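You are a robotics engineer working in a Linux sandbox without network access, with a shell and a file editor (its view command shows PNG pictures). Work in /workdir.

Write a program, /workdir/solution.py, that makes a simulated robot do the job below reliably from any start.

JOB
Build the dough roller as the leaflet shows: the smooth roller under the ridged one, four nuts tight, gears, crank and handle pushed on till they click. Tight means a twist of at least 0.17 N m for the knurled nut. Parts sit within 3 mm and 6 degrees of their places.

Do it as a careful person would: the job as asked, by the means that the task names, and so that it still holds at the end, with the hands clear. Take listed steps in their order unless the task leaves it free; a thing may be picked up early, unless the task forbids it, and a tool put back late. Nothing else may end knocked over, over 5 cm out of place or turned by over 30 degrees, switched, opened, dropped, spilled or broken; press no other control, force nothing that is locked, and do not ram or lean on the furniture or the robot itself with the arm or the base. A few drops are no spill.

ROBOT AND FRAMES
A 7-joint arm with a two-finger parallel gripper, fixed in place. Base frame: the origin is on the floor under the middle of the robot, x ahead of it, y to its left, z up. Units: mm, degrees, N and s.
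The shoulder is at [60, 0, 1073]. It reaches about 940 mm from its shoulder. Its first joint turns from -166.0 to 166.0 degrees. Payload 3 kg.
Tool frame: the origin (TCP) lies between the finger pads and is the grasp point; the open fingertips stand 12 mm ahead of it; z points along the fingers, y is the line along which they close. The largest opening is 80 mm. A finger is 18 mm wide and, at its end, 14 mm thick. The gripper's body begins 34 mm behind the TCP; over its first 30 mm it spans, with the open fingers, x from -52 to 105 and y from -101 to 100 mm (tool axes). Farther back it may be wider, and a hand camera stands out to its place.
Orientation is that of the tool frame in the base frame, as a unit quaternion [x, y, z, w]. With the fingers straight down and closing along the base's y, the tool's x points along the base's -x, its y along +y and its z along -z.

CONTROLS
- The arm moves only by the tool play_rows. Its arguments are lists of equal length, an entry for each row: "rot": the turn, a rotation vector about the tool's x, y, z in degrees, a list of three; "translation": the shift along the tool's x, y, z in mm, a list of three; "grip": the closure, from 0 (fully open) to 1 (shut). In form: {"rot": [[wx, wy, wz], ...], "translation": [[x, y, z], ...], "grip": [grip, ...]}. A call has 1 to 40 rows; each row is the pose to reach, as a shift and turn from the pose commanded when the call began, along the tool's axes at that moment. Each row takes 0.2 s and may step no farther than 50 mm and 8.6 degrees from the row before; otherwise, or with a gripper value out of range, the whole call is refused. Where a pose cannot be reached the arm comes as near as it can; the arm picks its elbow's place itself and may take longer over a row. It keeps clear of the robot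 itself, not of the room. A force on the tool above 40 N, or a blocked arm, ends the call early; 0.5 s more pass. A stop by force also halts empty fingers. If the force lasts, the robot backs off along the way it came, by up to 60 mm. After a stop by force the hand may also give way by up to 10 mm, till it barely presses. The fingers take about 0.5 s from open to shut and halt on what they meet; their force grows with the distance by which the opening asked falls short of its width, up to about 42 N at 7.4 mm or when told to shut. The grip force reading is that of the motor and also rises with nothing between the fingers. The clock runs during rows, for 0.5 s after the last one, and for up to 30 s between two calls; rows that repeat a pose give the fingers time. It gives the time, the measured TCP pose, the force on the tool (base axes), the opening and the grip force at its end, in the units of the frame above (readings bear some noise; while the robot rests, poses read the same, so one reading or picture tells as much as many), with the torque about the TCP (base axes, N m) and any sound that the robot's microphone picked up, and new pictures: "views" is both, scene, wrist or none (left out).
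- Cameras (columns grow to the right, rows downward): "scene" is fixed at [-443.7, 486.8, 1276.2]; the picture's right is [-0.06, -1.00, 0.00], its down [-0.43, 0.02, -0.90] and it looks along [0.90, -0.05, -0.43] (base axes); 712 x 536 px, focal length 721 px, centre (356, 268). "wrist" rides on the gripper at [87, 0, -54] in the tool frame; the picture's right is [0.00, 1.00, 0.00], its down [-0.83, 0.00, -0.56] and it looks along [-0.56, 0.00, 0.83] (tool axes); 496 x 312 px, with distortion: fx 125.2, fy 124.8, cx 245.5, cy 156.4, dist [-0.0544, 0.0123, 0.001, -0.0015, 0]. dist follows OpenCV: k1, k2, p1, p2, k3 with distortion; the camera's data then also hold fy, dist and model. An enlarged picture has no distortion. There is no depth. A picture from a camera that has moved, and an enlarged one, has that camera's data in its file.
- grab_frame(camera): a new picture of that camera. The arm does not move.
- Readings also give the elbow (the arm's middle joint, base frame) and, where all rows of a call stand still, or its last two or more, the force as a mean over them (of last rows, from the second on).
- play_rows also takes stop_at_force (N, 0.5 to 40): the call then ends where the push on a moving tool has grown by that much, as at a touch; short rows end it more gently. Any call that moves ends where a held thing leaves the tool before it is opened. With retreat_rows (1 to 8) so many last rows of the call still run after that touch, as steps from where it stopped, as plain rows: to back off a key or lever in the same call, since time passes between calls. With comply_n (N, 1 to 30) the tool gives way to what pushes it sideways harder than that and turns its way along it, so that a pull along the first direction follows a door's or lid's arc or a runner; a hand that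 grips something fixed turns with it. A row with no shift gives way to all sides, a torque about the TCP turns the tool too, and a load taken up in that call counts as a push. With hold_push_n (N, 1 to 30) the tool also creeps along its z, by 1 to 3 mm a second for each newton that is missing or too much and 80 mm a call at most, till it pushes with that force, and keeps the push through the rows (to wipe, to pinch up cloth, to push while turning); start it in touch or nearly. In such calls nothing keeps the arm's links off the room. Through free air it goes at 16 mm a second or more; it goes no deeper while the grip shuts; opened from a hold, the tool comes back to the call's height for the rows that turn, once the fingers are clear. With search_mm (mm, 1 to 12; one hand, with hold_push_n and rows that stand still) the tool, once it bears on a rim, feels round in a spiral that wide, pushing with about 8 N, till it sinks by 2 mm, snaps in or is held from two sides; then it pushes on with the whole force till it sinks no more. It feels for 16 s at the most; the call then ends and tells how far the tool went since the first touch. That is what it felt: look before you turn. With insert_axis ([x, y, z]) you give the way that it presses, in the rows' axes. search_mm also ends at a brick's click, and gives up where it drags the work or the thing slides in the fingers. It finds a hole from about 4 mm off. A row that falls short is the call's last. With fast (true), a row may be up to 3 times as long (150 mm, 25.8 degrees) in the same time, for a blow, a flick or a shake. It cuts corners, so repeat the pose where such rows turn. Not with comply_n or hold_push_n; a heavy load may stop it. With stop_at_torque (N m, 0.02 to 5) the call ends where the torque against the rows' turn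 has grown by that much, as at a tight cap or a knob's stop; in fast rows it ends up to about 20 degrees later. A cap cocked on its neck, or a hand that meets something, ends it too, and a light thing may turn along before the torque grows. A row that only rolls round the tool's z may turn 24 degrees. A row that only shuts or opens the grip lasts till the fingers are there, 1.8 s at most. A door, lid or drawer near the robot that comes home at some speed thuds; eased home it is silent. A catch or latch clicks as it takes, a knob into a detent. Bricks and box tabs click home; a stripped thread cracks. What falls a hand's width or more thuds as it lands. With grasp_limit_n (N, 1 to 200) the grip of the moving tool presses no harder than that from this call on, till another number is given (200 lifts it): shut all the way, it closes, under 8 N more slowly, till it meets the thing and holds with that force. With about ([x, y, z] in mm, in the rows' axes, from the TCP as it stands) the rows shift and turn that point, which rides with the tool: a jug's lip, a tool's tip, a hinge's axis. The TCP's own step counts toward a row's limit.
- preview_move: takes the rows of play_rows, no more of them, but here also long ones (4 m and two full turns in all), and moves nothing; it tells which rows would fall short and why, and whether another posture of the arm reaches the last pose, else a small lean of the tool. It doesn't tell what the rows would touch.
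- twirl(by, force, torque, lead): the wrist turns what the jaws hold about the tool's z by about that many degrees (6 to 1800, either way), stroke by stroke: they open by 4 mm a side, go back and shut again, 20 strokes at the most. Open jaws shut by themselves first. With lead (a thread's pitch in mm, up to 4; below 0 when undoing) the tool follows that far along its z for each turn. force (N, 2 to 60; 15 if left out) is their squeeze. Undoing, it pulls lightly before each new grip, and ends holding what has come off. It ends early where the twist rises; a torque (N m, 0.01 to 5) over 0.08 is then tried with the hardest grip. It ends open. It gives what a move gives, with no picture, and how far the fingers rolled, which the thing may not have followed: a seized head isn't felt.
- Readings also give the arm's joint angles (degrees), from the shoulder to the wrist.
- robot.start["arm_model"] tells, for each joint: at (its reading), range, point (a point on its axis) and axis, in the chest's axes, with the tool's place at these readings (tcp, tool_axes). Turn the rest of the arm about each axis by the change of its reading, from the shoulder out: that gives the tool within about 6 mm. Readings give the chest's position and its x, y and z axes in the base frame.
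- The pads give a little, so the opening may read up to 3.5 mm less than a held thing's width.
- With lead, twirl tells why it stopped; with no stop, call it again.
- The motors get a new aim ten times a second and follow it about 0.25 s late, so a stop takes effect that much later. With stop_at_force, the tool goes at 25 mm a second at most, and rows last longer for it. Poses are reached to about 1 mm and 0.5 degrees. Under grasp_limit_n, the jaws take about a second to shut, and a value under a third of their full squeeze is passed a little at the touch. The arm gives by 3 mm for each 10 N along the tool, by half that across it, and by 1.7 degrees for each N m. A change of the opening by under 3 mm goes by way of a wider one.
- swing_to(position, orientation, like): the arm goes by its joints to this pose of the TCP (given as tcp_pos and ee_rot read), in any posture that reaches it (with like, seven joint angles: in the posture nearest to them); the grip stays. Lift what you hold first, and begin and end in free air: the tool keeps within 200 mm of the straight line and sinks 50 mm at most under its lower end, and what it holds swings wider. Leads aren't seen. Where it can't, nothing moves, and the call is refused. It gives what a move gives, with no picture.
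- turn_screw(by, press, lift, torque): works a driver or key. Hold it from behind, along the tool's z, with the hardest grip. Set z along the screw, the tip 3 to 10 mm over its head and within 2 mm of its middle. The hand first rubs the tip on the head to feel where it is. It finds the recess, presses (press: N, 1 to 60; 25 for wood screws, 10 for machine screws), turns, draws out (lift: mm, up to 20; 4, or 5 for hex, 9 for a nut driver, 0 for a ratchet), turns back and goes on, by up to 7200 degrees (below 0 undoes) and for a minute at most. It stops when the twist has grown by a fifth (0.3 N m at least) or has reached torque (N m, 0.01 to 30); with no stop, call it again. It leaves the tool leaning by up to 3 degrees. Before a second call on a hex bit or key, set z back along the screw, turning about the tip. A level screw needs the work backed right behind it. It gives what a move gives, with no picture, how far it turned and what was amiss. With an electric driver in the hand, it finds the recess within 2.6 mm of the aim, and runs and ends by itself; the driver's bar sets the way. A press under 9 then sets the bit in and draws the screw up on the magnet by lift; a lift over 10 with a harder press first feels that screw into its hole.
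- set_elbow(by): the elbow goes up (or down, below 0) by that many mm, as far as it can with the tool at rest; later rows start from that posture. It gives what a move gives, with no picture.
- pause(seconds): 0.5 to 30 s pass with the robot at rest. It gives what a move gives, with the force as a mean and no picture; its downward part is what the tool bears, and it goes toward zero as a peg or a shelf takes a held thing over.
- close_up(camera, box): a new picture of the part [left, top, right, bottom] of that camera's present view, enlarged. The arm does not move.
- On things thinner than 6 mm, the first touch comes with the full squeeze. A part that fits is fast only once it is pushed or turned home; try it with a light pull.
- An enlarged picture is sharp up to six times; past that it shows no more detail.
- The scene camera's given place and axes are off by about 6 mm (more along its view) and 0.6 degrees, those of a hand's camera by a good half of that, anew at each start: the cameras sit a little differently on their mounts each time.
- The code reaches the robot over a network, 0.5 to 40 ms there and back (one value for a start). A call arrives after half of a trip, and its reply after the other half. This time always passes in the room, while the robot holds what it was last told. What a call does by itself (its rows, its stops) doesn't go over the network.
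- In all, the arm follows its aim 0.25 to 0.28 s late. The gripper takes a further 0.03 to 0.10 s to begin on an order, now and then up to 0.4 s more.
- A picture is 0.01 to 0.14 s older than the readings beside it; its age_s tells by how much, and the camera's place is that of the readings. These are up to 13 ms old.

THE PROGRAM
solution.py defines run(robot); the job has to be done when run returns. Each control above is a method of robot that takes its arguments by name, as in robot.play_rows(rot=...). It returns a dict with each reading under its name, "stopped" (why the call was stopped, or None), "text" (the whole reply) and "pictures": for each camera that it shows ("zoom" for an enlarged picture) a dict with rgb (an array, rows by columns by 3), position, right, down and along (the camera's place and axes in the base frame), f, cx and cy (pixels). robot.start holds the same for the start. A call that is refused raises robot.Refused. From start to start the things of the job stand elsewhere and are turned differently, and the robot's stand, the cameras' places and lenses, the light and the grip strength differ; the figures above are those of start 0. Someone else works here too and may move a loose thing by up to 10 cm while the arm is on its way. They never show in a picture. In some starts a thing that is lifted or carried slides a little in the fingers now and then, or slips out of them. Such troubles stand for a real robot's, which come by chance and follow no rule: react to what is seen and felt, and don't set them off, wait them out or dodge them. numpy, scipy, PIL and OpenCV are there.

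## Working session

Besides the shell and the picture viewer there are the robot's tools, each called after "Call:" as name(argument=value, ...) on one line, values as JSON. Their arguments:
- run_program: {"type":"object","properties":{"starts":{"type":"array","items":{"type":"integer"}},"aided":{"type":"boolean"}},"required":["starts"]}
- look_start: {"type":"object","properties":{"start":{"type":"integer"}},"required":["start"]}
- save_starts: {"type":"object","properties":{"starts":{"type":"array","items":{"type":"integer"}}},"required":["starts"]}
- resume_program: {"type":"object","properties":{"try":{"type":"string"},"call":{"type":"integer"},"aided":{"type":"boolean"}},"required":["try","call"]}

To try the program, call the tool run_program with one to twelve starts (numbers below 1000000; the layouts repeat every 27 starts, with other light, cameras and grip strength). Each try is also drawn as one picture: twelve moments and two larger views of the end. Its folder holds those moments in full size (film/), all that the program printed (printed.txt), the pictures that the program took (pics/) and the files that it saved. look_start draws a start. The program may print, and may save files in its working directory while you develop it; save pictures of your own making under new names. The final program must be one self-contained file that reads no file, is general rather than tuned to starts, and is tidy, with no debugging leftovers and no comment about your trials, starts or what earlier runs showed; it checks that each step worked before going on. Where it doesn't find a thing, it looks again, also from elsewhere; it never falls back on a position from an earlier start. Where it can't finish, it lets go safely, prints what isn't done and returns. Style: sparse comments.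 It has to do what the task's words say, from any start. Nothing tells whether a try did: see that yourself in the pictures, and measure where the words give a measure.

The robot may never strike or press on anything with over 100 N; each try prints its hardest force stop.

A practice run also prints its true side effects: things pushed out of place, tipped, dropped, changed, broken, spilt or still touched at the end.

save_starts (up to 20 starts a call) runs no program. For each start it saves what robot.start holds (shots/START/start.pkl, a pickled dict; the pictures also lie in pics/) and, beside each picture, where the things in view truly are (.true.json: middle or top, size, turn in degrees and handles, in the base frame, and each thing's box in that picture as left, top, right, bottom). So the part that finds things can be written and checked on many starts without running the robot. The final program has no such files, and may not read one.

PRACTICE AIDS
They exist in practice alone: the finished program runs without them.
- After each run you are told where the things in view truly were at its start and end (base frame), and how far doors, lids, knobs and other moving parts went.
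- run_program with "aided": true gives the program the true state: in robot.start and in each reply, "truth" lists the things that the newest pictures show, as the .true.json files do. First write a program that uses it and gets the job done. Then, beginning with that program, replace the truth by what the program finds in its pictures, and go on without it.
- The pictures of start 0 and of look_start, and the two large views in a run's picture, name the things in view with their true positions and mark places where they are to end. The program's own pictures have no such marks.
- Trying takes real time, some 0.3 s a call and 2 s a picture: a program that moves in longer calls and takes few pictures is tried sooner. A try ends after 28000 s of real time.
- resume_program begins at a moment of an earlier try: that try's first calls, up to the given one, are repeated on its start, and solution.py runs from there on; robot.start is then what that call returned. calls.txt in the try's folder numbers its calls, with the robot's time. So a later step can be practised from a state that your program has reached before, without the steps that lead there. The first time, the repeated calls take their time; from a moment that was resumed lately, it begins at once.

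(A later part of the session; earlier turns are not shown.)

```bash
                    self.wiggle(way, 9 if kind is GEAR else 0.8)
                else:
                    arm.push(-way, 10, search_mm=2.5)
        return False

    def screw_on(self, seat, goal):
        arm = self.arm
        for d in (seat.mouth + 10, seat.mouth + 3):
            arm.move(shifted(goal, d * Z), 4, stop_at_force=6)
        arm.move(shifted(goal, 4 * Z), 2, stop_at_force=4)
        note('  nut at', arm.T[:3, 3] - goal[:3, 3], arm.force, tail(arm))  # dev
        self.check_hold()
        if DEV['variant'] % 2:
            arm.push(-Z, 5, search_mm=2)
            note('  nut searched', arm.T[:3, 3] - goal[:3, 3], arm.force, tail(arm))  # dev
        room = arm.reply["joints allow a turn about the tool's z of"][0]
        if DEV['variant'] % 4 < 2 and room > 60:
            count = int(min(room - 15, 200) / 8)
            arm.play([arm.T @ pose(R=turn(Z, 8 * k)) for k in range(1, count + 1)], hold_push_n=5)
            note('  nut turned', 8 * count, arm.T[:3, 3] - goal[:3, 3], arm.force, arm.reply['moment'], tail(arm))  # dev
            start = arm.T
            arm.shift(3 * Z, 1, stop_at_force=4)
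            note('  nut pulled', arm.T[:3, 3] - goal[:3, 3], arm.force, tail(arm))  # dev
            arm.move(start, 1, stop_at_force=6)
        thing, self.held = self.held, None
        for _ in range(5):
            arm.take(arm.robot.twirl(by=1800, lead=PITCH, torque=NUT_TORQUE))
            note('  twirl', arm.T[:3, 3] - goal[:3, 3], arm.force, arm.width, arm.q[6], tail(arm))  # dev
            if self.left(goal, Z) < 1.5 or arm.stopped:
                break
        self.held = thing
        return True

    def click_on(self, seat, goal):
        arm, way = self.arm, seat.way
        arm.heard = ''
        if not self.advance(seat, goal, 0, 5) and self.astray(goal, way) > 3.5:
            return False
        for force in (10, 16, 24, 32):
            if 'click' in arm.heard:
                break
            arm.shift(-(self.left(goal, way) + 10) * way, 2, stop_at_force=force)
            note('  push', force, arm.T[:3, 3] - goal[:3, 3], arm.force, arm.width, tail(arm))  # dev
            self.check_hold()
        arm.shift(6 * way, 1, stop_at_force=3)
        note('  pull', arm.T[:3, 3] - goal[:3, 3], arm.force, arm.width, tail(arm))  # dev
        if not arm.stopped:
            arm.shift(-6 * way, 2, stop_at_force=8)
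        return self.left(goal, way) < 8

    def install(self, kind, step):
        """Takes the held part to its seat, puts it in and checks it."""
        arm, thing = self.arm, self.held
        for _ in range(4):
            seat = self.seat_of(kind, step)
            choice = self.planner.as_held(thing, seat, self.G, self.span)
            if not choice:
                break
            note('fit', desc(choice))  # dev
            ready = shifted(choice.tool, seat.run * seat.way)
            self.go(ready)
            self.measure_hold()
            T = self.measure_base(choice.T[:3, 3]) @ choice.T
            goal = T @ self.G
            if norm(goal[:3, 3] - choice.tool[:3, 3]) > 3 or norm(rotvec(inv(goal) @ choice.tool)) > 3:
                continue
            if kind is NUT:
                done = self.screw_on(seat, goal)
            elif seat.way[2] < 0.5:
                done = self.click_on(seat, goal)
            else:
                done = self.advance(seat, goal, choice.short, 2.5)
            if done:
                thing.put(min((P for P in self.seat_of(kind, step).poses), key=lambda P: norm(P - T)) if kind is not CRANK else T)
                thing.built, self.held = True, None
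                arm.grip(choice.opening)
                note('released', arm.width, arm.force, tail(arm))  # dev
                arm.shift(max(50, seat.run - self.left(goal, seat.way)) * seat.way, 15)
                return self.inspect(thing)
            arm.shift((seat.run - self.left(goal, seat.way)) * seat.way, 5, comply_n=2)
            self.check_hold()
        self.put_aside()
        raise Trouble('the %s did not go into its place' % kind.name)

    def inspect(self, thing):
        arm = self.arm
        if thing.kind in (GEAR, CRANK, HANDLE):
            self.go(within_reach(arm, look_pose(thing.middle, tool_axes(180), 190)))
        view = self.photograph(around(thing.shape, thing.T, 55 if thing.kind is CRANK else 15), thing)
        starts = [thing.T @ S for S in (spins(X, 10) if thing.kind is CRANK else [np.eye(4)])]
        fit = max((fit_pose([view], thing.shape, T, (2, 2, 2, 2, 2, 2), tries=20 // len(starts), good=0.75) for T in starts), key=lambda f: f.share)
        note('placed', thing.kind.name, fit.share, fit.x, fit.T[:3, 3], fit.T[:3, 1])  # dev
        show(view, thing.shape, fit.T)  # dev
        if fit.share > 0.55 and thing.kind in (SMOOTH, RIDGED, CRANK):
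            thing.put(fit.T)

    def complete(self, kind, step):
        for attempt in range(6):
            try:
                if self.held and self.held.kind is not kind:
                    self.put_aside()
                if not self.held:
                    self.fetch(kind, self.seat_of(kind, step))
                return self.install(kind, step)
            except Trouble as trouble:
                note('TROUBLE', trouble)  # dev
                reason = trouble
        raise reason

    def withdraw(self):
        if self.held:
            self.put_aside()
        self.go(raised(self.arm.T, 320))


def run(robot):
    builder, steps = Builder(robot), leaflet()
    steps = dev_steps(steps)  # dev
    try:
        calibrate(builder.arm)
        builder.take_stock()
        while steps:
            note('STEP', steps[0][0].name)  # dev
            builder.complete(*steps[0])
            steps.pop(0)
    except (Trouble, robot.Refused) as trouble:
        print('Stopped: %s. Not done: %s.' % (trouble, ', '.join(kind.name for kind, _ in steps)))
    try:
        builder.withdraw()
    except (Trouble, robot.Refused) as trouble:
        print('The hand could not be withdrawn: %s.' % trouble)
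E
python - <<'E'
from ed import *
sub('src/g_survey.py','''def picture_of(arm, shape, T, margin=10.0):
    centre = shape.corners.mean(0)
    return arm.picture(apply(T, shape.corners + margin * np.sign(shape.corners - centre)))
''','''def around(shape, T, margin):
    return apply(T, shape.corners + margin * np.sign(shape.corners - shape.middle))
''')
sub('src/g_survey.py','picture_of(arm, BASE, T, 50)','arm.picture(around(BASE, T, 50))')
sub('src/g_survey.py','picture_of(arm, BASE, np.eye(4), 15)','arm.picture(around(BASE, np.eye(4), 15))')
sub('src/c_parts.py','''heavy=0.3, step=15.0, axis=None):''','''heavy=0.3, step=15.0, axis=None, sharp=0.72):''')
sub('src/c_parts.py','''self.step, self.axis = step, axis''','''self.step, self.axis, self.sharp = step, axis, sharp''')
sub('src/c_parts.py','''cradle=cradle, heavy=2, axis=X)''','''cradle=cradle, heavy=2, axis=X, sharp=0.55)''')
sub('src/c_parts.py','''2, step=7.5, axis=X,''','''2, step=7.5, axis=X, sharp=0.55,''')
sub('src/c_parts.py','''usual=2,
             cradle=boxes(((3''','''usual=2, sharp=0.55,
             cradle=boxes(((3''')
sub('src/c_parts.py','''KINDS = [''','''KINDS = [''')
sub('src/c_parts.py','''BASE = base_shape()
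''','''BASE = base_shape()
CLUTTER = boxes(((-40, -40, 0), (40, 40, 76)))
''')
sub('src/j_job.py','self.world.cradles.append((CLUTTER, pose((*choice.T[:2, 3], 0))))','self.world.unknown.append(pose((*choice.T[:2, 3], 0)))')
sub('src/h_world.py','''        self.cradles = []
''','''        self.cradles = []
        self.unknown = []
''')
sub('src/h_world.py','''        return np.vstack([apply(T, shape.skin) for shape, T in self.bodies(*without)])''','''        return np.vstack([apply(T, shape.skin) for shape, T in self.bodies(*without) + [(CLUTTER, T) for T in self.unknown]])''')
sub('src/h_world.py','''    for kind in KINDS:
        if world.missing(kind):''','''    world.unknown = []
    for kind in KINDS:
        if world.missing(kind):''')
cut('harness.py','def run(robot)','def desc','''DEV = {'variant': 0, 'skip': ()}


def dev_steps(steps):
    return [s for i, s in enumerate(steps) if i not in DEV['skip']]


def tail(arm):
    keys = ('time_s', 'tcp_pos', 'ee_rot', 'wrist_force', 'moment', 'grip_', 'joint', 'elbow', 'chest', 'mean force', 'stops so')
    return ' | '.join(l for l in arm.text.splitlines() if l and not l.startswith(keys))


def run(robot):
    try:
        configure(int(os.getcwd().split('start')[-1]))
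        real_run(Recorder(robot))
    except Exception:
        note(traceback.format_exc())
        print(traceback.format_exc()[-300:])


''')
cut('harness.py','def show(',None,'''def show(view, shape, T, more=()):
    im = cv2.resize(np.ascontiguousarray(view.rgb[..., ::-1]), None, fx=2, fy=2, interpolation=cv2.INTER_CUBIC)
    for shape, T in [(shape, T), *more]:
        for u, v in (seen_edges(view, shape, view.to_camera @ T)[1] + .5) * 2 - .5:
            cv2.circle(im, (int(round(u * 8)), int(round(v * 8))), 12, (255, 0, 255), -1, cv2.LINE_AA, 3)
    cv2.imwrite('v%04d.jpg' % _state['calls'], im)
    keep('v%04d' % _state['calls'], dict(view=view, T=T, blockers=[(name_of(s), P, g) for s, P, g in view.blockers[1:]]))


def name_of(shape):
    names = {id(BASE): 'BASE', id(EASEL): 'EASEL', **{id(k.shape): k.name for k in KINDS}, **{id(k.cradle): k.name + '/c' for k in KINDS}}
    return names[id(shape)]
''')
sub('harness.py',"f.write('[%d %.0f] ' % (_state['calls'], _state['time'])","f.write('[%d %.0f %.0f] ' % (_state['calls'], _state['time'], time.time() - _state['t0'])")
sub('harness.py',"'truth': {}}","'truth': {}, 't0': time.time()}")
E
du -sh /workdir/runs; df -h /workdir | tail -1; ls /tmp/things_*; cat t_find.py
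```

```text
497M	/workdir/runs
/dev/vda        252G  1.9G   80G   3% /
/tmp/things_007_start0.pkl
/tmp/things_007_start1.pkl
/tmp/things_007_start5.pkl
/tmp/things_007_start8.pkl
/tmp/things_008_start14.pkl
/tmp/things_008_start19.pkl
/tmp/things_008_start2.pkl
/tmp/things_008_start3.pkl
/tmp/things_008_start6.pkl
/tmp/things_008_start9.pkl
from lib import *
import time,sys
note=lambda *a:None
import lib; lib.note=note
def all_things(views):
    w=World()
    spots=np.array([(x,y,0) for x in range(-560,500,7) for y in range(-240,240,7)],float)
    spots=spots[~EASEL.holds(spots+Z,-5)&~BASE.holds(spots+Z)]
    for k in KINDS:
        for T in locate(views,k,spots,k.usual,(-3,) if k.colour in('white','steel') else (0,-10),w,k.count): w.add(k,T)
    return w
for r in sys.argv[1:]:
    views,kit=survey_data(r,14 if r[:3]=='008' else 16); t=time.time()
    w=all_things(views); o=[]
    for k in KINDS:
        tr=np.array([x['centre'] for x in truth(r) if x['name']==k.name]); L=[apply(kit,t.middle) for t in w.loose(k)]
        e=[round(np.linalg.norm(np.array(L)-c,axis=1).min()) if L else -1 for c in tr]
        if len(L)!=k.count or max(e)>4 : o.append((k.name,len(L),e))
    print(r,'%.0fs'%(time.time()-t),len(w.fixed),o,flush=True)
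    pickle.dump([(t.kind.name,t.T) for t in w.things],open(f'/tmp/things_{r}.pkl','wb'))
```

```bash
cd /workdir/dev; ls -la . src; wc -l src/*.py; cat build.py; cat harness.py
```

```text
.:
total 148
drwxr-xr-x 3 agent agent 4096 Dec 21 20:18 .
drwxr-xr-x 7 agent agent 4096 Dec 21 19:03 ..
-rwxr-xr-x 1 agent agent  266 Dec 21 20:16 L
-rw-r--r-- 1 agent agent  519 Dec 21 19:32 build.py
-rw-r--r-- 1 agent agent  277 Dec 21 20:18 ed.py
-rw-r--r-- 1 agent agent 3475 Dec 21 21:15 harness.py
-rw-r--r-- 1 agent agent  769 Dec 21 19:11 ld.py
-rw-r--r-- 1 agent agent 2184 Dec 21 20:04 lib.py
-rw-r--r-- 1 agent agent  631 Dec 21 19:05 mont.py
-rw-r--r-- 1 agent agent  176 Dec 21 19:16 mount2.npy
drwxr-xr-x 2 agent agent 4096 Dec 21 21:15 src
-rw-r--r-- 1 agent agent  592 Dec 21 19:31 t1.py
-rw-r--r-- 1 agent agent  888 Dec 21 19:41 t2.py
-rw-r--r-- 1 agent agent  512 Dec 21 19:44 t3.py
-rw-r--r-- 1 agent agent 1132 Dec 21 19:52 t4.py
-rw-r--r-- 1 agent agent 1038 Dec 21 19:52 t5.py
-rw-r--r-- 1 agent agent  529 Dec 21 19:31 t_base.py
-rw-r--r-- 1 agent agent  696 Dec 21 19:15 t_cal.py
-rw-r--r-- 1 agent agent 2038 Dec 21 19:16 t_cal2.py
-rw-r--r-- 1 agent agent 1275 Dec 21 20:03 t_cal3.py
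-rw-r--r-- 1 agent agent 1099 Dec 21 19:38 t_col.py
-rw-r--r-- 1 agent agent  737 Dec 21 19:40 t_cool.py
-rw-r--r-- 1 agent agent  994 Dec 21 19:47 t_find.py
-rw-r--r-- 1 agent agent  855 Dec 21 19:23 t_hand.py
-rw-r--r-- 1 agent agent 1435 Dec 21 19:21 t_joint.py
-rw-r--r-- 1 agent agent 1989 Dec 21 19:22 t_leaf.py
-rw-r--r-- 1 agent agent 1212 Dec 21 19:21 t_meas.py
-rw-r--r-- 1 agent agent  509 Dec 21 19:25 t_noise.py
-rw-r--r-- 1 agent agent 1778 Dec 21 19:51 t_plan.py
-rw-r--r-- 1 agent agent 1205 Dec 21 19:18 t_rect.py
-rw-r--r-- 1 agent agent  855 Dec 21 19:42 t_search.py
-rw-r--r-- 1 agent agent 1157 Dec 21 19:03 tab.py
-rw-r--r-- 1 agent agent 2308 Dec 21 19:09 x_base.py
-rw-r--r-- 1 agent agent   60 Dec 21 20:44 x_conf.py
-rw-r--r-- 1 agent agent 3642 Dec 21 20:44 x_phys.py
-rw-r--r-- 1 agent agent  848 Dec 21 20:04 x_settle.py
-rw-r--r-- 1 agent agent  376 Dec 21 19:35 x_survey.py

src:
total 120
drwxr-xr-x 2 agent agent  4096 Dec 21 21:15 .
drwxr-xr-x 3 agent agent  4096 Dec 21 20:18 ..
-rw-r--r-- 1 agent agent  1774 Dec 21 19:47 a_geom.py
-rw-r--r-- 1 agent agent  6027 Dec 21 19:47 b_shape.py
-rw-r--r-- 1 agent agent  8138 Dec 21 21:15 c_parts.py
-rw-r--r-- 1 agent agent  8101 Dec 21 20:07 d_view.py
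-rw-r--r-- 1 agent agent 11591 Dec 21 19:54 e_search.py
-rw-r--r-- 1 agent agent 10141 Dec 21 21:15 f_arm.py
-rw-r--r-- 1 agent agent  4937 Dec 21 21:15 g_survey.py
-rw-r--r-- 1 agent agent  9712 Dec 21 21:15 h_world.py
-rw-r--r-- 1 agent agent 13379 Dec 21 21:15 i_plan.py
-rw-r--r-- 1 agent agent 10722 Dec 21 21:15 j_job.py
-rw-r--r-- 1 agent agent  9364 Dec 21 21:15 k_build.py
   88 src/a_geom.py
  130 src/b_shape.py
  162 src/c_parts.py
  167 src/d_view.py
  224 src/e_search.py
  219 src/f_arm.py
  113 src/g_survey.py
  212 src/h_world.py
  239 src/i_plan.py
  211 src/j_job.py
  199 src/k_build.py
 1964 total
import glob,sys,re
src=''.join(open(f).read().rstrip('\n')+'\n\n\n' for f in sorted(glob.glob('/workdir/dev/src/*.py')))
if len(sys.argv)>1:
    src=src.replace('def run(robot)','def real_run(robot)')+open('/workdir/dev/harness.py').read()+'\n\n'+''.join(open(a).read()+'\n\n' for a in sys.argv[1:])
else:
    src=''.join(l for l in src.splitlines(True) if not l.rstrip().endswith('# dev')).rstrip('\n')+'\n'
compile(src,'solution.py','exec')
open('/workdir/solution.py','w').write(src); print(src.count('\n'),'lines')
# ---- development harness (not part of the final program)
import pickle, time, traceback, os
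np.set_printoptions(precision=2, suppress=True, linewidth=200)
_state = {'time': 0.0, 'calls': 0, 'pics': 0, 'truth': {}, 't0': time.time()}


def _fmt(a):
    if isinstance(a, (float, np.floating)):
        return '%.2f' % a
    if isinstance(a, (tuple, list)):
        return '(' + ' '.join(map(_fmt, a)) + ')'
    return str(a)


def note(*a):
    with open('log.txt', 'a') as f:
        f.write('[%d %.0f %.0f] ' % (_state['calls'], _state['time'], time.time() - _state['t0']) + ' '.join(map(_fmt, a)) + '\n')


def keep(name, thing):
    with open(name + '.pkl', 'wb') as f:
        pickle.dump(_plain(thing), f)


def _plain(t):
    if isinstance(t, View):
        return {'view': {k: v for k, v in t.__dict__.items() if k in ('rgb', 'height', 'width', 'given', 'focal', 'centre', 'dist', 'T', 'eye', 'to_camera', 'hand', 'cast')}}
    if isinstance(t, (list, tuple)):
        return [_plain(a) for a in t]
    if isinstance(t, dict):
        return {k: _plain(v) for k, v in t.items()}
    return t


class Recorder:
    def __init__(self, robot):
        self._robot = robot
        self.start, self.Refused = robot.start, robot.Refused
        _state['start_truth'] = robot.start.get('truth')

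    def __getattr__(self, name):
        def call(**kw):
            r = getattr(self._robot, name)(**kw)
            _state['calls'] += 1
            _state['time'] = r.get('time_s', _state['time'])
            if r.get('truth'):
                _state['truth'] = r['truth']
            with open('texts.txt', 'a') as f:
                short = {k: (v if k not in ('rot', 'translation', 'grip') else (len(v), np.round(v[-1], 2).tolist())) for k, v in kw.items()}
                f.write('#%d %s %s\n%s\n' % (_state['calls'], name, short, r.get('text', '')[:900] if name not in ('close_up', 'grab_frame') else ''))
            return r
        return call


DEV = {'variant': 0, 'skip': ()}


def dev_steps(steps):
    return [s for i, s in enumerate(steps) if i not in DEV['skip']]


def tail(arm):
    keys = ('time_s', 'tcp_pos', 'ee_rot', 'wrist_force', 'moment', 'grip_', 'joint', 'elbow', 'chest', 'mean force', 'stops so')
    return ' | '.join(l for l in arm.text.splitlines() if l and not l.startswith(keys))


def run(robot):
    try:
        configure(int(os.getcwd().split('start')[-1]))
        real_run(Recorder(robot))
    except Exception:
        note(traceback.format_exc())
        print(traceback.format_exc()[-300:])


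def desc(c):
    t = c.tool
    return 'c%.1f tilt%.0f lean(%+.1f %+.1f) spin%.0f z%.0f op%.0f sh%.0f |' % (c.cost, angle(t[:3, 2], -Z), t[0, 2], t[1, 2], spin_of(t), t[2, 3], c.opening, c.short)


def show(view, shape, T, more=()):
    im = cv2.resize(np.ascontiguousarray(view.rgb[..., ::-1]), None, fx=2, fy=2, interpolation=cv2.INTER_CUBIC)
    for shape, T in [(shape, T), *more]:
        for u, v in (seen_edges(view, shape, view.to_camera @ T)[1] + .5) * 2 - .5:
            cv2.circle(im, (int(round(u * 8)), int(round(v * 8))), 12, (255, 0, 255), -1, cv2.LINE_AA, 3)
    cv2.imwrite('v%04d.jpg' % _state['calls'], im)
    keep('v%04d' % _state['calls'], dict(view=view, T=T, blockers=[(name_of(s), P, g) for s, P, g in view.blockers[1:]]))


def name_of(shape):
    names = {id(BASE): 'BASE', id(EASEL): 'EASEL', **{id(k.shape): k.name for k in KINDS}, **{id(k.cradle): k.name + '/c' for k in KINDS}}
    return names[id(shape)]
```

```bash
cd /workdir/dev; cat src/a_geom.py src/b_shape.py src/c_parts.py
```

```text
"""Builds the dough roller of the leaflet. Units: mm, degrees, N."""
import itertools

import cv2
import numpy as np
from scipy.spatial import cKDTree
from scipy.spatial.transform import Rotation

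cv2.setNumThreads(1)

# ---------------------------------------------------------------- frames

X, Y, Z = np.eye(3)
DOWN = np.diag([-1.0, 1.0, -1.0])


def unit(v):
    v = np.asarray(v, float)
    return v / np.maximum(np.linalg.norm(v, axis=-1, keepdims=True), 1e-12)


def norm(v):
    return float(np.linalg.norm(v))


def turn(axis, degrees=1.0):
    return cv2.Rodrigues(np.asarray(axis, float) * np.radians(degrees))[0]


def rotvec(R):
    return Rotation.from_matrix(R[:3, :3]).as_rotvec(degrees=True)


def pose(p=(0, 0, 0), R=None):
    T = np.eye(4)
    T[:3, 3] = p
    if R is not None:
        T[:3, :3] = R
    return T


def twist(x):
    return pose(x[:3], turn(x[3:6]))


def inv(T):
    return pose(-T[:3, :3].T @ T[:3, 3], T[:3, :3].T)


def apply(T, points):
    return np.asarray(points, float) @ T[:3, :3].T + T[:3, 3]


def shifted(T, d):
    T = np.array(T)
    T[..., :3, 3] += d
    return T


def raised(T, height):
    return shifted(T, max(0.0, height - T[2, 3]) * Z)


def angle(a, b):
    return float(np.degrees(np.arccos(np.clip(unit(a) @ unit(b), -1, 1))))


def heading(v):
    return np.degrees(np.arctan2(v[..., 1], v[..., 0]))


def wrap(a):
    return (a + 180.0) % 360.0 - 180.0


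def align(a, b):
    """The least turn that takes direction a to b."""
    axis = np.cross(unit(a), unit(b))
    if norm(axis) < 1e-9:
        axis = np.cross(a, X if abs(unit(a)[0]) < 0.9 else Y)
    return turn(unit(axis), angle(a, b))


def across(axis):
    a = unit(np.cross(axis, X if abs(axis[0]) < 0.9 else Y))
    return a, np.cross(axis, a)


# ---------------------------------------------------------------- shapes


class Shape:
    """Edges for fitting to pictures, and convex solids for hiding and clearance."""

    def __init__(self, step=3.0):
        self.step = step
        self.rows = []
        self.tubes = []
        self.solids = []
        self.hulls = []
        self.skin = []

    def edge(self, a, b, n1, n2=None, weight=1.0):
        a, b = np.asarray(a, float), np.asarray(b, float)
        count = max(1, round(norm(b - a) / self.step) - 1)
        for k in (np.arange(count) + 1) / (count + 1):
            self.rows.append([*(a + k * (b - a)), *unit(b - a), *n1, *(n1 if n2 is None else n2), weight])
        return self

    def ring(self, centre, normal, radius, rim=False, weight=1.0, arc=None):
        """A circle on a face; a rim is also seen from the side."""
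        a, b = across(normal)
        count = max(14, round(6.3 * radius / self.step))
        for t in np.arange(count) * 2 * np.pi / count:
            out = np.cos(t) * a + np.sin(t) * b
            if arc is None or out @ arc > 0.25:
                self.rows.append([*(np.asarray(centre) + radius * out), *np.cross(normal, out), *normal,
                                  *(out if rim else normal), weight])
        return self

    def solid(self, low, high, axis):
        """The convex prism between two like outlines."""
        mid = (low.mean(0) + high.mean(0)) / 2
        sides = unit(np.cross(np.roll(low, -1, 0) - low, axis))
        sides *= np.sign(((low - mid) * sides).sum(1))[:, None]
        normals = np.vstack([sides, -axis, axis])
        self.solids.append((normals, (normals * np.vstack([low, low[0], high[0]])).sum(1)))
        self.hulls.append(np.vstack([low, high]))
        rim = np.vstack([np.linspace(p, q, int(norm(q - p) / 6) + 1, endpoint=False)
                         for p, q in zip(low, np.roll(low, -1, 0))])
        rise = high[0] - low[0]
        self.skin += [rim + k * rise for k in np.linspace(0, 1, int(norm(rise) / 6) + 2)]
        for k in np.linspace(0, 1, int(np.ptp(low, axis=0).max() / 20) + 2)[:-1]:
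            inner = low.mean(0) + k * (rim[::2] - low.mean(0))
            self.skin += [inner, inner + rise]
        return sides

    def prism(self, outline, axis, length, edges=True, gap=None):
        low = np.asarray(outline, float)
        high = low + axis * length
        sides = self.solid(low, high, axis)
        start = len(self.rows)
        for i in range(len(low) if edges else 0):
            j = (i + 1) % len(low)
            self.edge(low[i], low[j], sides[i], -axis)
            self.edge(high[i], high[j], sides[i], axis)
            self.edge(low[i], high[i], sides[i], sides[i - 1])
        if gap:
            self.rows[start:] = [r for r in self.rows[start:] if not gap(r[:3])]
        return self

    def box(self, lo, hi, **options):
        outline = [(lo[0], lo[1], lo[2]), (hi[0], lo[1], lo[2]), (hi[0], hi[1], lo[2]), (lo[0], hi[1], lo[2])]
        return self.prism(outline, Z, hi[2] - lo[2], **options)

    def tube(self, a, b, radius, ends=(True, True), weight=1.0, inset=1.5):
        a, b = np.asarray(a, float), np.asarray(b, float)
        axis = unit(b - a)
        p, q = across(axis)
        t = np.arange(12)[:, None] * np.pi / 6
        outline = radius * (np.cos(t) * p + np.sin(t) * q)
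        self.solid(a + outline, b + outline, axis)
        count = max(2, round(norm(b - a) / self.step))
        if weight:
            self.tubes.append((np.linspace(a + inset * axis, b - inset * axis, count), axis, radius, weight))
        for shown, centre, normal in zip(ends, (a, b), (-axis, axis)):
            if shown:
                self.ring(centre, normal, radius, rim=True, weight=weight)
        return self

    def done(self):
        self.rows = np.array(self.rows).reshape(-1, 13)
        self.skin = np.vstack(self.skin)
        self.corners = np.vstack(self.hulls)
        self.lo, self.hi = self.corners.min(0), self.corners.max(0)
        self.middle = (self.lo + self.hi) / 2
        self.radius = float(np.linalg.norm(self.corners, axis=1).max())
        return self

    def holds(self, points, grow=0.0):
        return np.any([(points @ normals.T < offsets + grow).all(-1) for normals, offsets in self.solids], axis=0)

    def hides(self, eye, points, grow=-0.4):
        """Which points lie behind the solids, all in the shape's frame."""
        hidden = np.zeros(len(points), bool)
        rays = points - eye
        for normals, offsets in self.solids:
            room = offsets + grow - normals @ eye
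            rate = rays @ normals.T
            t = room / np.where(np.abs(rate) < 1e-9, 1e-9, rate)
            enter = np.where(rate < 0, t, 0).max(1)
            leave = np.where(rate >= 0, t, 1).min(1)
            hidden |= np.maximum(enter, 0) < np.minimum(leave, 1)
        return hidden

    def outline(self, eye):
        """Points, directions and weights of the edges seen from eye."""
        r = self.rows
        to_eye = unit(eye - r[:, :3])
        f1, f2 = (to_eye * r[:, 6:9]).sum(1), (to_eye * r[:, 9:12]).sum(1)
        keep = np.maximum(f1, f2) > 0.12
        crease = (np.minimum(f1, f2) > 0) & (f1 != f2)
        weight = r[:, 12] * np.where(crease, 0.4, 1.0)
        points, ways, weights = [r[keep, :3]], [r[keep, 3:6]], [weight[keep]]
        for centres, axis, radius, w in self.tubes:
            off = eye - centres[0]
            off = off - (off @ axis) * axis
            if norm(off) > 1.5 * radius:
                c = radius / norm(off)
                for side in (-1, 1):
                    points.append(centres + radius * (c * unit(off) + side * np.sqrt(1 - c * c) * np.cross(axis, unit(off))))
                    ways.append(np.tile(axis, (len(centres), 1)))
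                    weights.append(np.full(len(centres), w))
        points, ways, weights = np.vstack(points), np.vstack(ways), np.concatenate(weights)
        keep = ~self.hides(eye, points)
        return points[keep], ways[keep], weights[keep]


# ---------------------------------------------------------------- the kit
# The kit's frame: on the board under the middle of the base, x to the crank's side, y away from the label.

PLATE = 16.0
ROD_X, ROD_Y, ROD_TOP = 75.0, 27.0, 155.0
PEG_X, PEG_TOP, RAMP_Y, FEED_Y = 35.0, 24.0, -47.0, 49.0
LOWER, UPPER, CAP_TOP, GUARD_TOP = 71.0, 113.0, 137.0, 141.0
COLLAR, THROW = 89.0, 46.0
SIGNS = list(itertools.product((-1, 1), repeat=2))


def base_shape():
    s = Shape(4).box((-100, -75, 0), (100, 75, PLATE - 2), gap=lambda p: p[2] < PLATE - 3 or min(abs(p[0]) - 95, abs(p[1]) - 70) > 0)
    for a, b in SIGNS:
        x, y = a * ROD_X, b * ROD_Y
        s.tube((x, y, PLATE), (x, y, ROD_TOP - 1), 3, ends=(False, False), inset=8).ring((x, y, ROD_TOP), Z, 2.0, weight=0.6)
        x, y = a * PEG_X, (RAMP_Y if b < 0 else FEED_Y)
        s.tube((x, y, PLATE), (x, y, PEG_TOP), 3.5, ends=(False, False), weight=0.5, inset=3)
    return s.done()


def block_shape(height, notches):
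    h = height / 2
    s = Shape(2.5).box((-8, -37, -h), (8, 37, h), gap=lambda p: abs(p[1]) < 6.5 and np.sign(p[2]) in notches)
    for side in (-1, 1):
        for y in (-ROD_Y, ROD_Y):
            s.ring((0, y, side * h), side * Z, 3.6)
        for end in notches:
            s.ring((side * 8, 0, end * h), side * X, 5.2, arc=-end * Z, weight=1.5)
            s.edge((-8, side * 5.2, end * h), (8, side * 5.2, end * h), end * Z)
    return s.done()


def feed_shape():
    s = Shape().box((-55, -22, -38), (55, 22, 38))
    for x in (-PEG_X, PEG_X):
        s.ring((x, 0, -38), -Z, 4.2)
    return s.done()


def ramp_shape(front=-3.0):
    s = Shape().prism([(-55, -22, -25), (-55, 22, -25), (-55, 22, 25), (-55, -22, front)], X, 110)
    for x in (-PEG_X, PEG_X):
        s.ring((x, 0, -25), -Z, 4.2)
    return s.done()


def roller_shape(radius, tip):
    s = Shape(2.5).tube((-65, 0, 0), (65, 0, 0), radius)
    s.tube((-85.5, 0, 0), (-65, 0, 0), 5, ends=(False, False)).ring((-85.5, 0, 0), -X, 3.7, rim=True)
    s.tube((65, 0, 0), (85, 0, 0), 5, ends=(False, False)).tube((85, 0, 0), (COLLAR, 0, 0), 8.7)
    return s.tube((COLLAR, 0, 0), (tip, 0, 0), 4, ends=(False, False)).ring((tip, 0, 0), X, 2.7, rim=True).done()


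def guard_shape():
    s = Shape().box((-86, -37, 0), (86, 37, 4)).box((-34, -6, 4), (34, 6, 26), gap=lambda p: p[2] < 5)
    for a, b in SIGNS:
        s.ring((a * ROD_X, b * ROD_Y, 4), Z, 3.7)
    return s.done()


def nut_shape():
    s = Shape(2).tube((0, 0, -7), (0, 0, 7), 12)
    return s.ring((0, 0, 7), Z, 3.6, weight=1.5).ring((0, 0, -7), -Z, 3.6, weight=1.5).done()


def gear_shape():
    s = Shape(2.5).tube((-6, 0, 0), (6, 0, 0), 21.3, weight=0.5)
    return s.ring((-6, 0, 0), -X, 4.25, weight=2).ring((6, 0, 0), X, 4.25, weight=2).done()


def crank_shape():
    s = Shape(2).tube((0, 0, 0), (21, 0, 0), 11).ring((0, 0, 0), -X, 5.4)
    s.box((10, -53, -6), (17, -9.5, 6), gap=lambda p: p[1] > -11)
    return s.tube((17, -THROW, 0), (45, -THROW, 0), 3, ends=(False, False)).ring((45, -THROW, 0), X, 2.2, rim=True).done()


def handle_shape():
    s = Shape(2).tube((-22.5, 0, 0), (22.5, 0, 0), 9.5, ends=(True, False))
    return s.ring((22.5, 0, 0), X, 7.8, rim=True, weight=0.5).ring((-22.5, 0, 0), -X, 3.3).done()




def spins(axis, step):
    return [pose(R=turn(axis, a)) for a in np.arange(0, 360, step)]


def boxes(*corners):
    s = Shape()
    for lo, hi in corners:
        s.box(lo, hi, edges=False)
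    return s.done()


class Kind:
    """A sort of part.

    paint: a box inside it that shows its colour. rests: (its up, the paint's height, the period of its turn), the
    usual ones first. pinches: (closing axis, width, grasp points along x, y, z). twins: turns that look nearly alike.
    """

    def __init__(self, name, count, shape, colour, paint, rests, pinches, symmetry=None, usual=1, twins=(), cradle=None,
                 heavy=0.3, step=15.0, axis=None, sharp=0.72):
        self.name, self.count, self.shape, self.colour = name, count, shape, colour
        self.rests, self.usual, self.pinches, self.cradle, self.heavy = rests, rests[:usual], pinches, cradle, heavy
        self.step, self.axis, self.sharp = step, axis, sharp
        self.symmetry = np.array(symmetry or [np.eye(4)])
        self.twins = [pose(R=turn(axis, 180)) for axis in twins]
        self.paint = np.unique(np.array(list(itertools.product(*np.linspace(*np.array(paint, float), 3).T))), axis=0)


def either(*values):
    return sorted({sign * v for v in values for sign in (-1, 1)})


def block_kind(name, colour, height, notches):
    h = height / 2
    symmetry = [A @ B for A in spins(Z, 180) for B in spins(X, 180)[:len(notches)]]
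    pinches = [(X, 16, [0], either(0, 16, 29), either(0, h - 7, h - 1)), (Y, 74, either(0, 5, 9), [0], either(0, h - 8, h - 3, h + 3)),
               (Z, height, either(0, 5, 9), either(0, 27), [0])]
    return Kind(name, 2, block_shape(height, notches), colour, ((-4, -30, 5 - h), (4, 30, h - 5)),
                [(Z, h, 180), (X, 8, 360), (Y, 37, 360), (-Z, h, 180)], pinches, symmetry, 2, [Y] * (2 - len(notches)))


def roller_kind(name, colour, radius, tip):
    cradle = boxes(*[((x - 4, -9, -22), (x + 4, 9, 2)) for x in (-75, 75)])
    return Kind(name, 1, roller_shape(radius, tip), colour, ((-55, -8, -8), (55, 8, 8)), [(Z, 21, 360)],
                [(Y, 2 * radius, [0], [0], [0, 3])], spins(X, 15), twins=[Z], cradle=cradle, heavy=2, axis=X, sharp=0.55)


RAMP = Kind('outlet ramp', 1, ramp_shape(), 'white', ((-45, -14, -18), (45, 14, -4)),
            [(Z, 14, 360), (-Y, 22, 360), (X, 55, 360), (-X, 55, 360), (unit([0, 28, -44]), 18.5, 360), (Y, 22, 360)],
            [(Y, 44, either(0, 15, 30, 45), [0], [-14, -7, -3, 0])], heavy=0.6)
FEED = Kind('feed block', 1, feed_shape(), 'brown', ((-45, -14, -30), (45, 14, 30)),
            [(Z, 38, 180), (Y, 22, 360), (X, 55, 360), (-Z, 38, 180)],
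            [(Y, 44, either(0, 15, 30, 45), [0], either(0, 16, 28)), (Z, 76, either(0, 22, 44), either(0, 12), [0])],
            spins(Z, 180), 2, [X], heavy=1)
TALL = block_kind('tall block', 'green', 55, (1,))
MIDDLE = block_kind('middle block', 'yellow', 42, (-1, 1))
CAP = block_kind('cap block', 'red', 24, (-1,))
SMOOTH = roller_kind('smooth roller', 'steel', 20, 118.5)
RIDGED = roller_kind('ridged roller', 'yellow', 19.5, 100.5)
GUARD = Kind('guard plate', 1, guard_shape(), 'black', ((-28, -2, 10), (28, 2, 20)), [(Z, 20, 180)],
             [(Y, 12, either(0, 12), [0], [20, 23])], spins(Z, 180), cradle=boxes(((-60, -30, -7), (60, 30, -1))), heavy=1)
NUT = Kind('knurled nut', 4, nut_shape(), 'yellow', ((-6, -6, -3), (6, 6, 3)), [(Z, 7, 0), (X, 12, 180)],
           [(Y, 24, either(0, 5), [0], either(0, 4, 8))], [A @ B for A in spins(Z, 15) for B in spins(X, 180)], axis=Z)
GEAR = Kind('gear', 2, gear_shape(), 'black', ((-2, -11, -11), (2, 11, 11)), [(Z, 21, 180), (X, 6, 0)],
            [(Y, 41, either(0, 7, 10), [0], either(0, 3, 6))], [A @ B for A in spins(X, 7.5) for B in spins(Z, 180)], 2, step=7.5, axis=X, sharp=0.55,
            cradle=boxes(((-10, -12, -20), (10, 12, -12)), ((-6, -18, -20), (6, 18, -15))))
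CRANK = Kind('roller crank', 1, crank_shape(), 'steel', ((6, -4, -4), (15, 4, 4)), [(Z, 17, 360), (-Z, 13, 360), (X, 10.5, 360)],
             [(Y, 64, [14, 18, 21], [-21], either(0, 4, 8)), (Z, 22, [11, 17], [0, 5], [0]), (X, 7, [13.5], [-27], either(0, 5))], usual=2, sharp=0.55,
             cradle=boxes(((3, -13, -19), (6.5, 13, -0.5)), ((10, -48, -19), (17, -36, -8))))
HANDLE = Kind('crank handle', 1, handle_shape(), 'brown', ((-17, -3, -3), (17, 3, 3)), [(Z, 13, 360), (X, 22.5, 0), (-X, 22.5, 0)],
              [(Y, 19, either(0, 12), [0], either(0, 3, 6))], spins(X, 15), twins=[Z], axis=X,
              cradle=boxes(((-19, -12, -15), (-13.5, 12, -1)), ((13.5, -12, -15), (19, 12, -1))))
KINDS = [FEED, RIDGED, SMOOTH, GUARD, TALL, MIDDLE, CAP, GEAR, NUT, HANDLE, RAMP, CRANK]

BASE = base_shape()
CLUTTER = boxes(((-40, -40, 0), (40, 40, 76)))
EASEL = Shape().prism([(8, 124, 0), (8, 262, 265), (8, 310, 0)], X, 432, edges=False).done()
BOARD, TABLE = np.array([[-440.0, -212.0], [442.0, 320.0]]), -12.0
```

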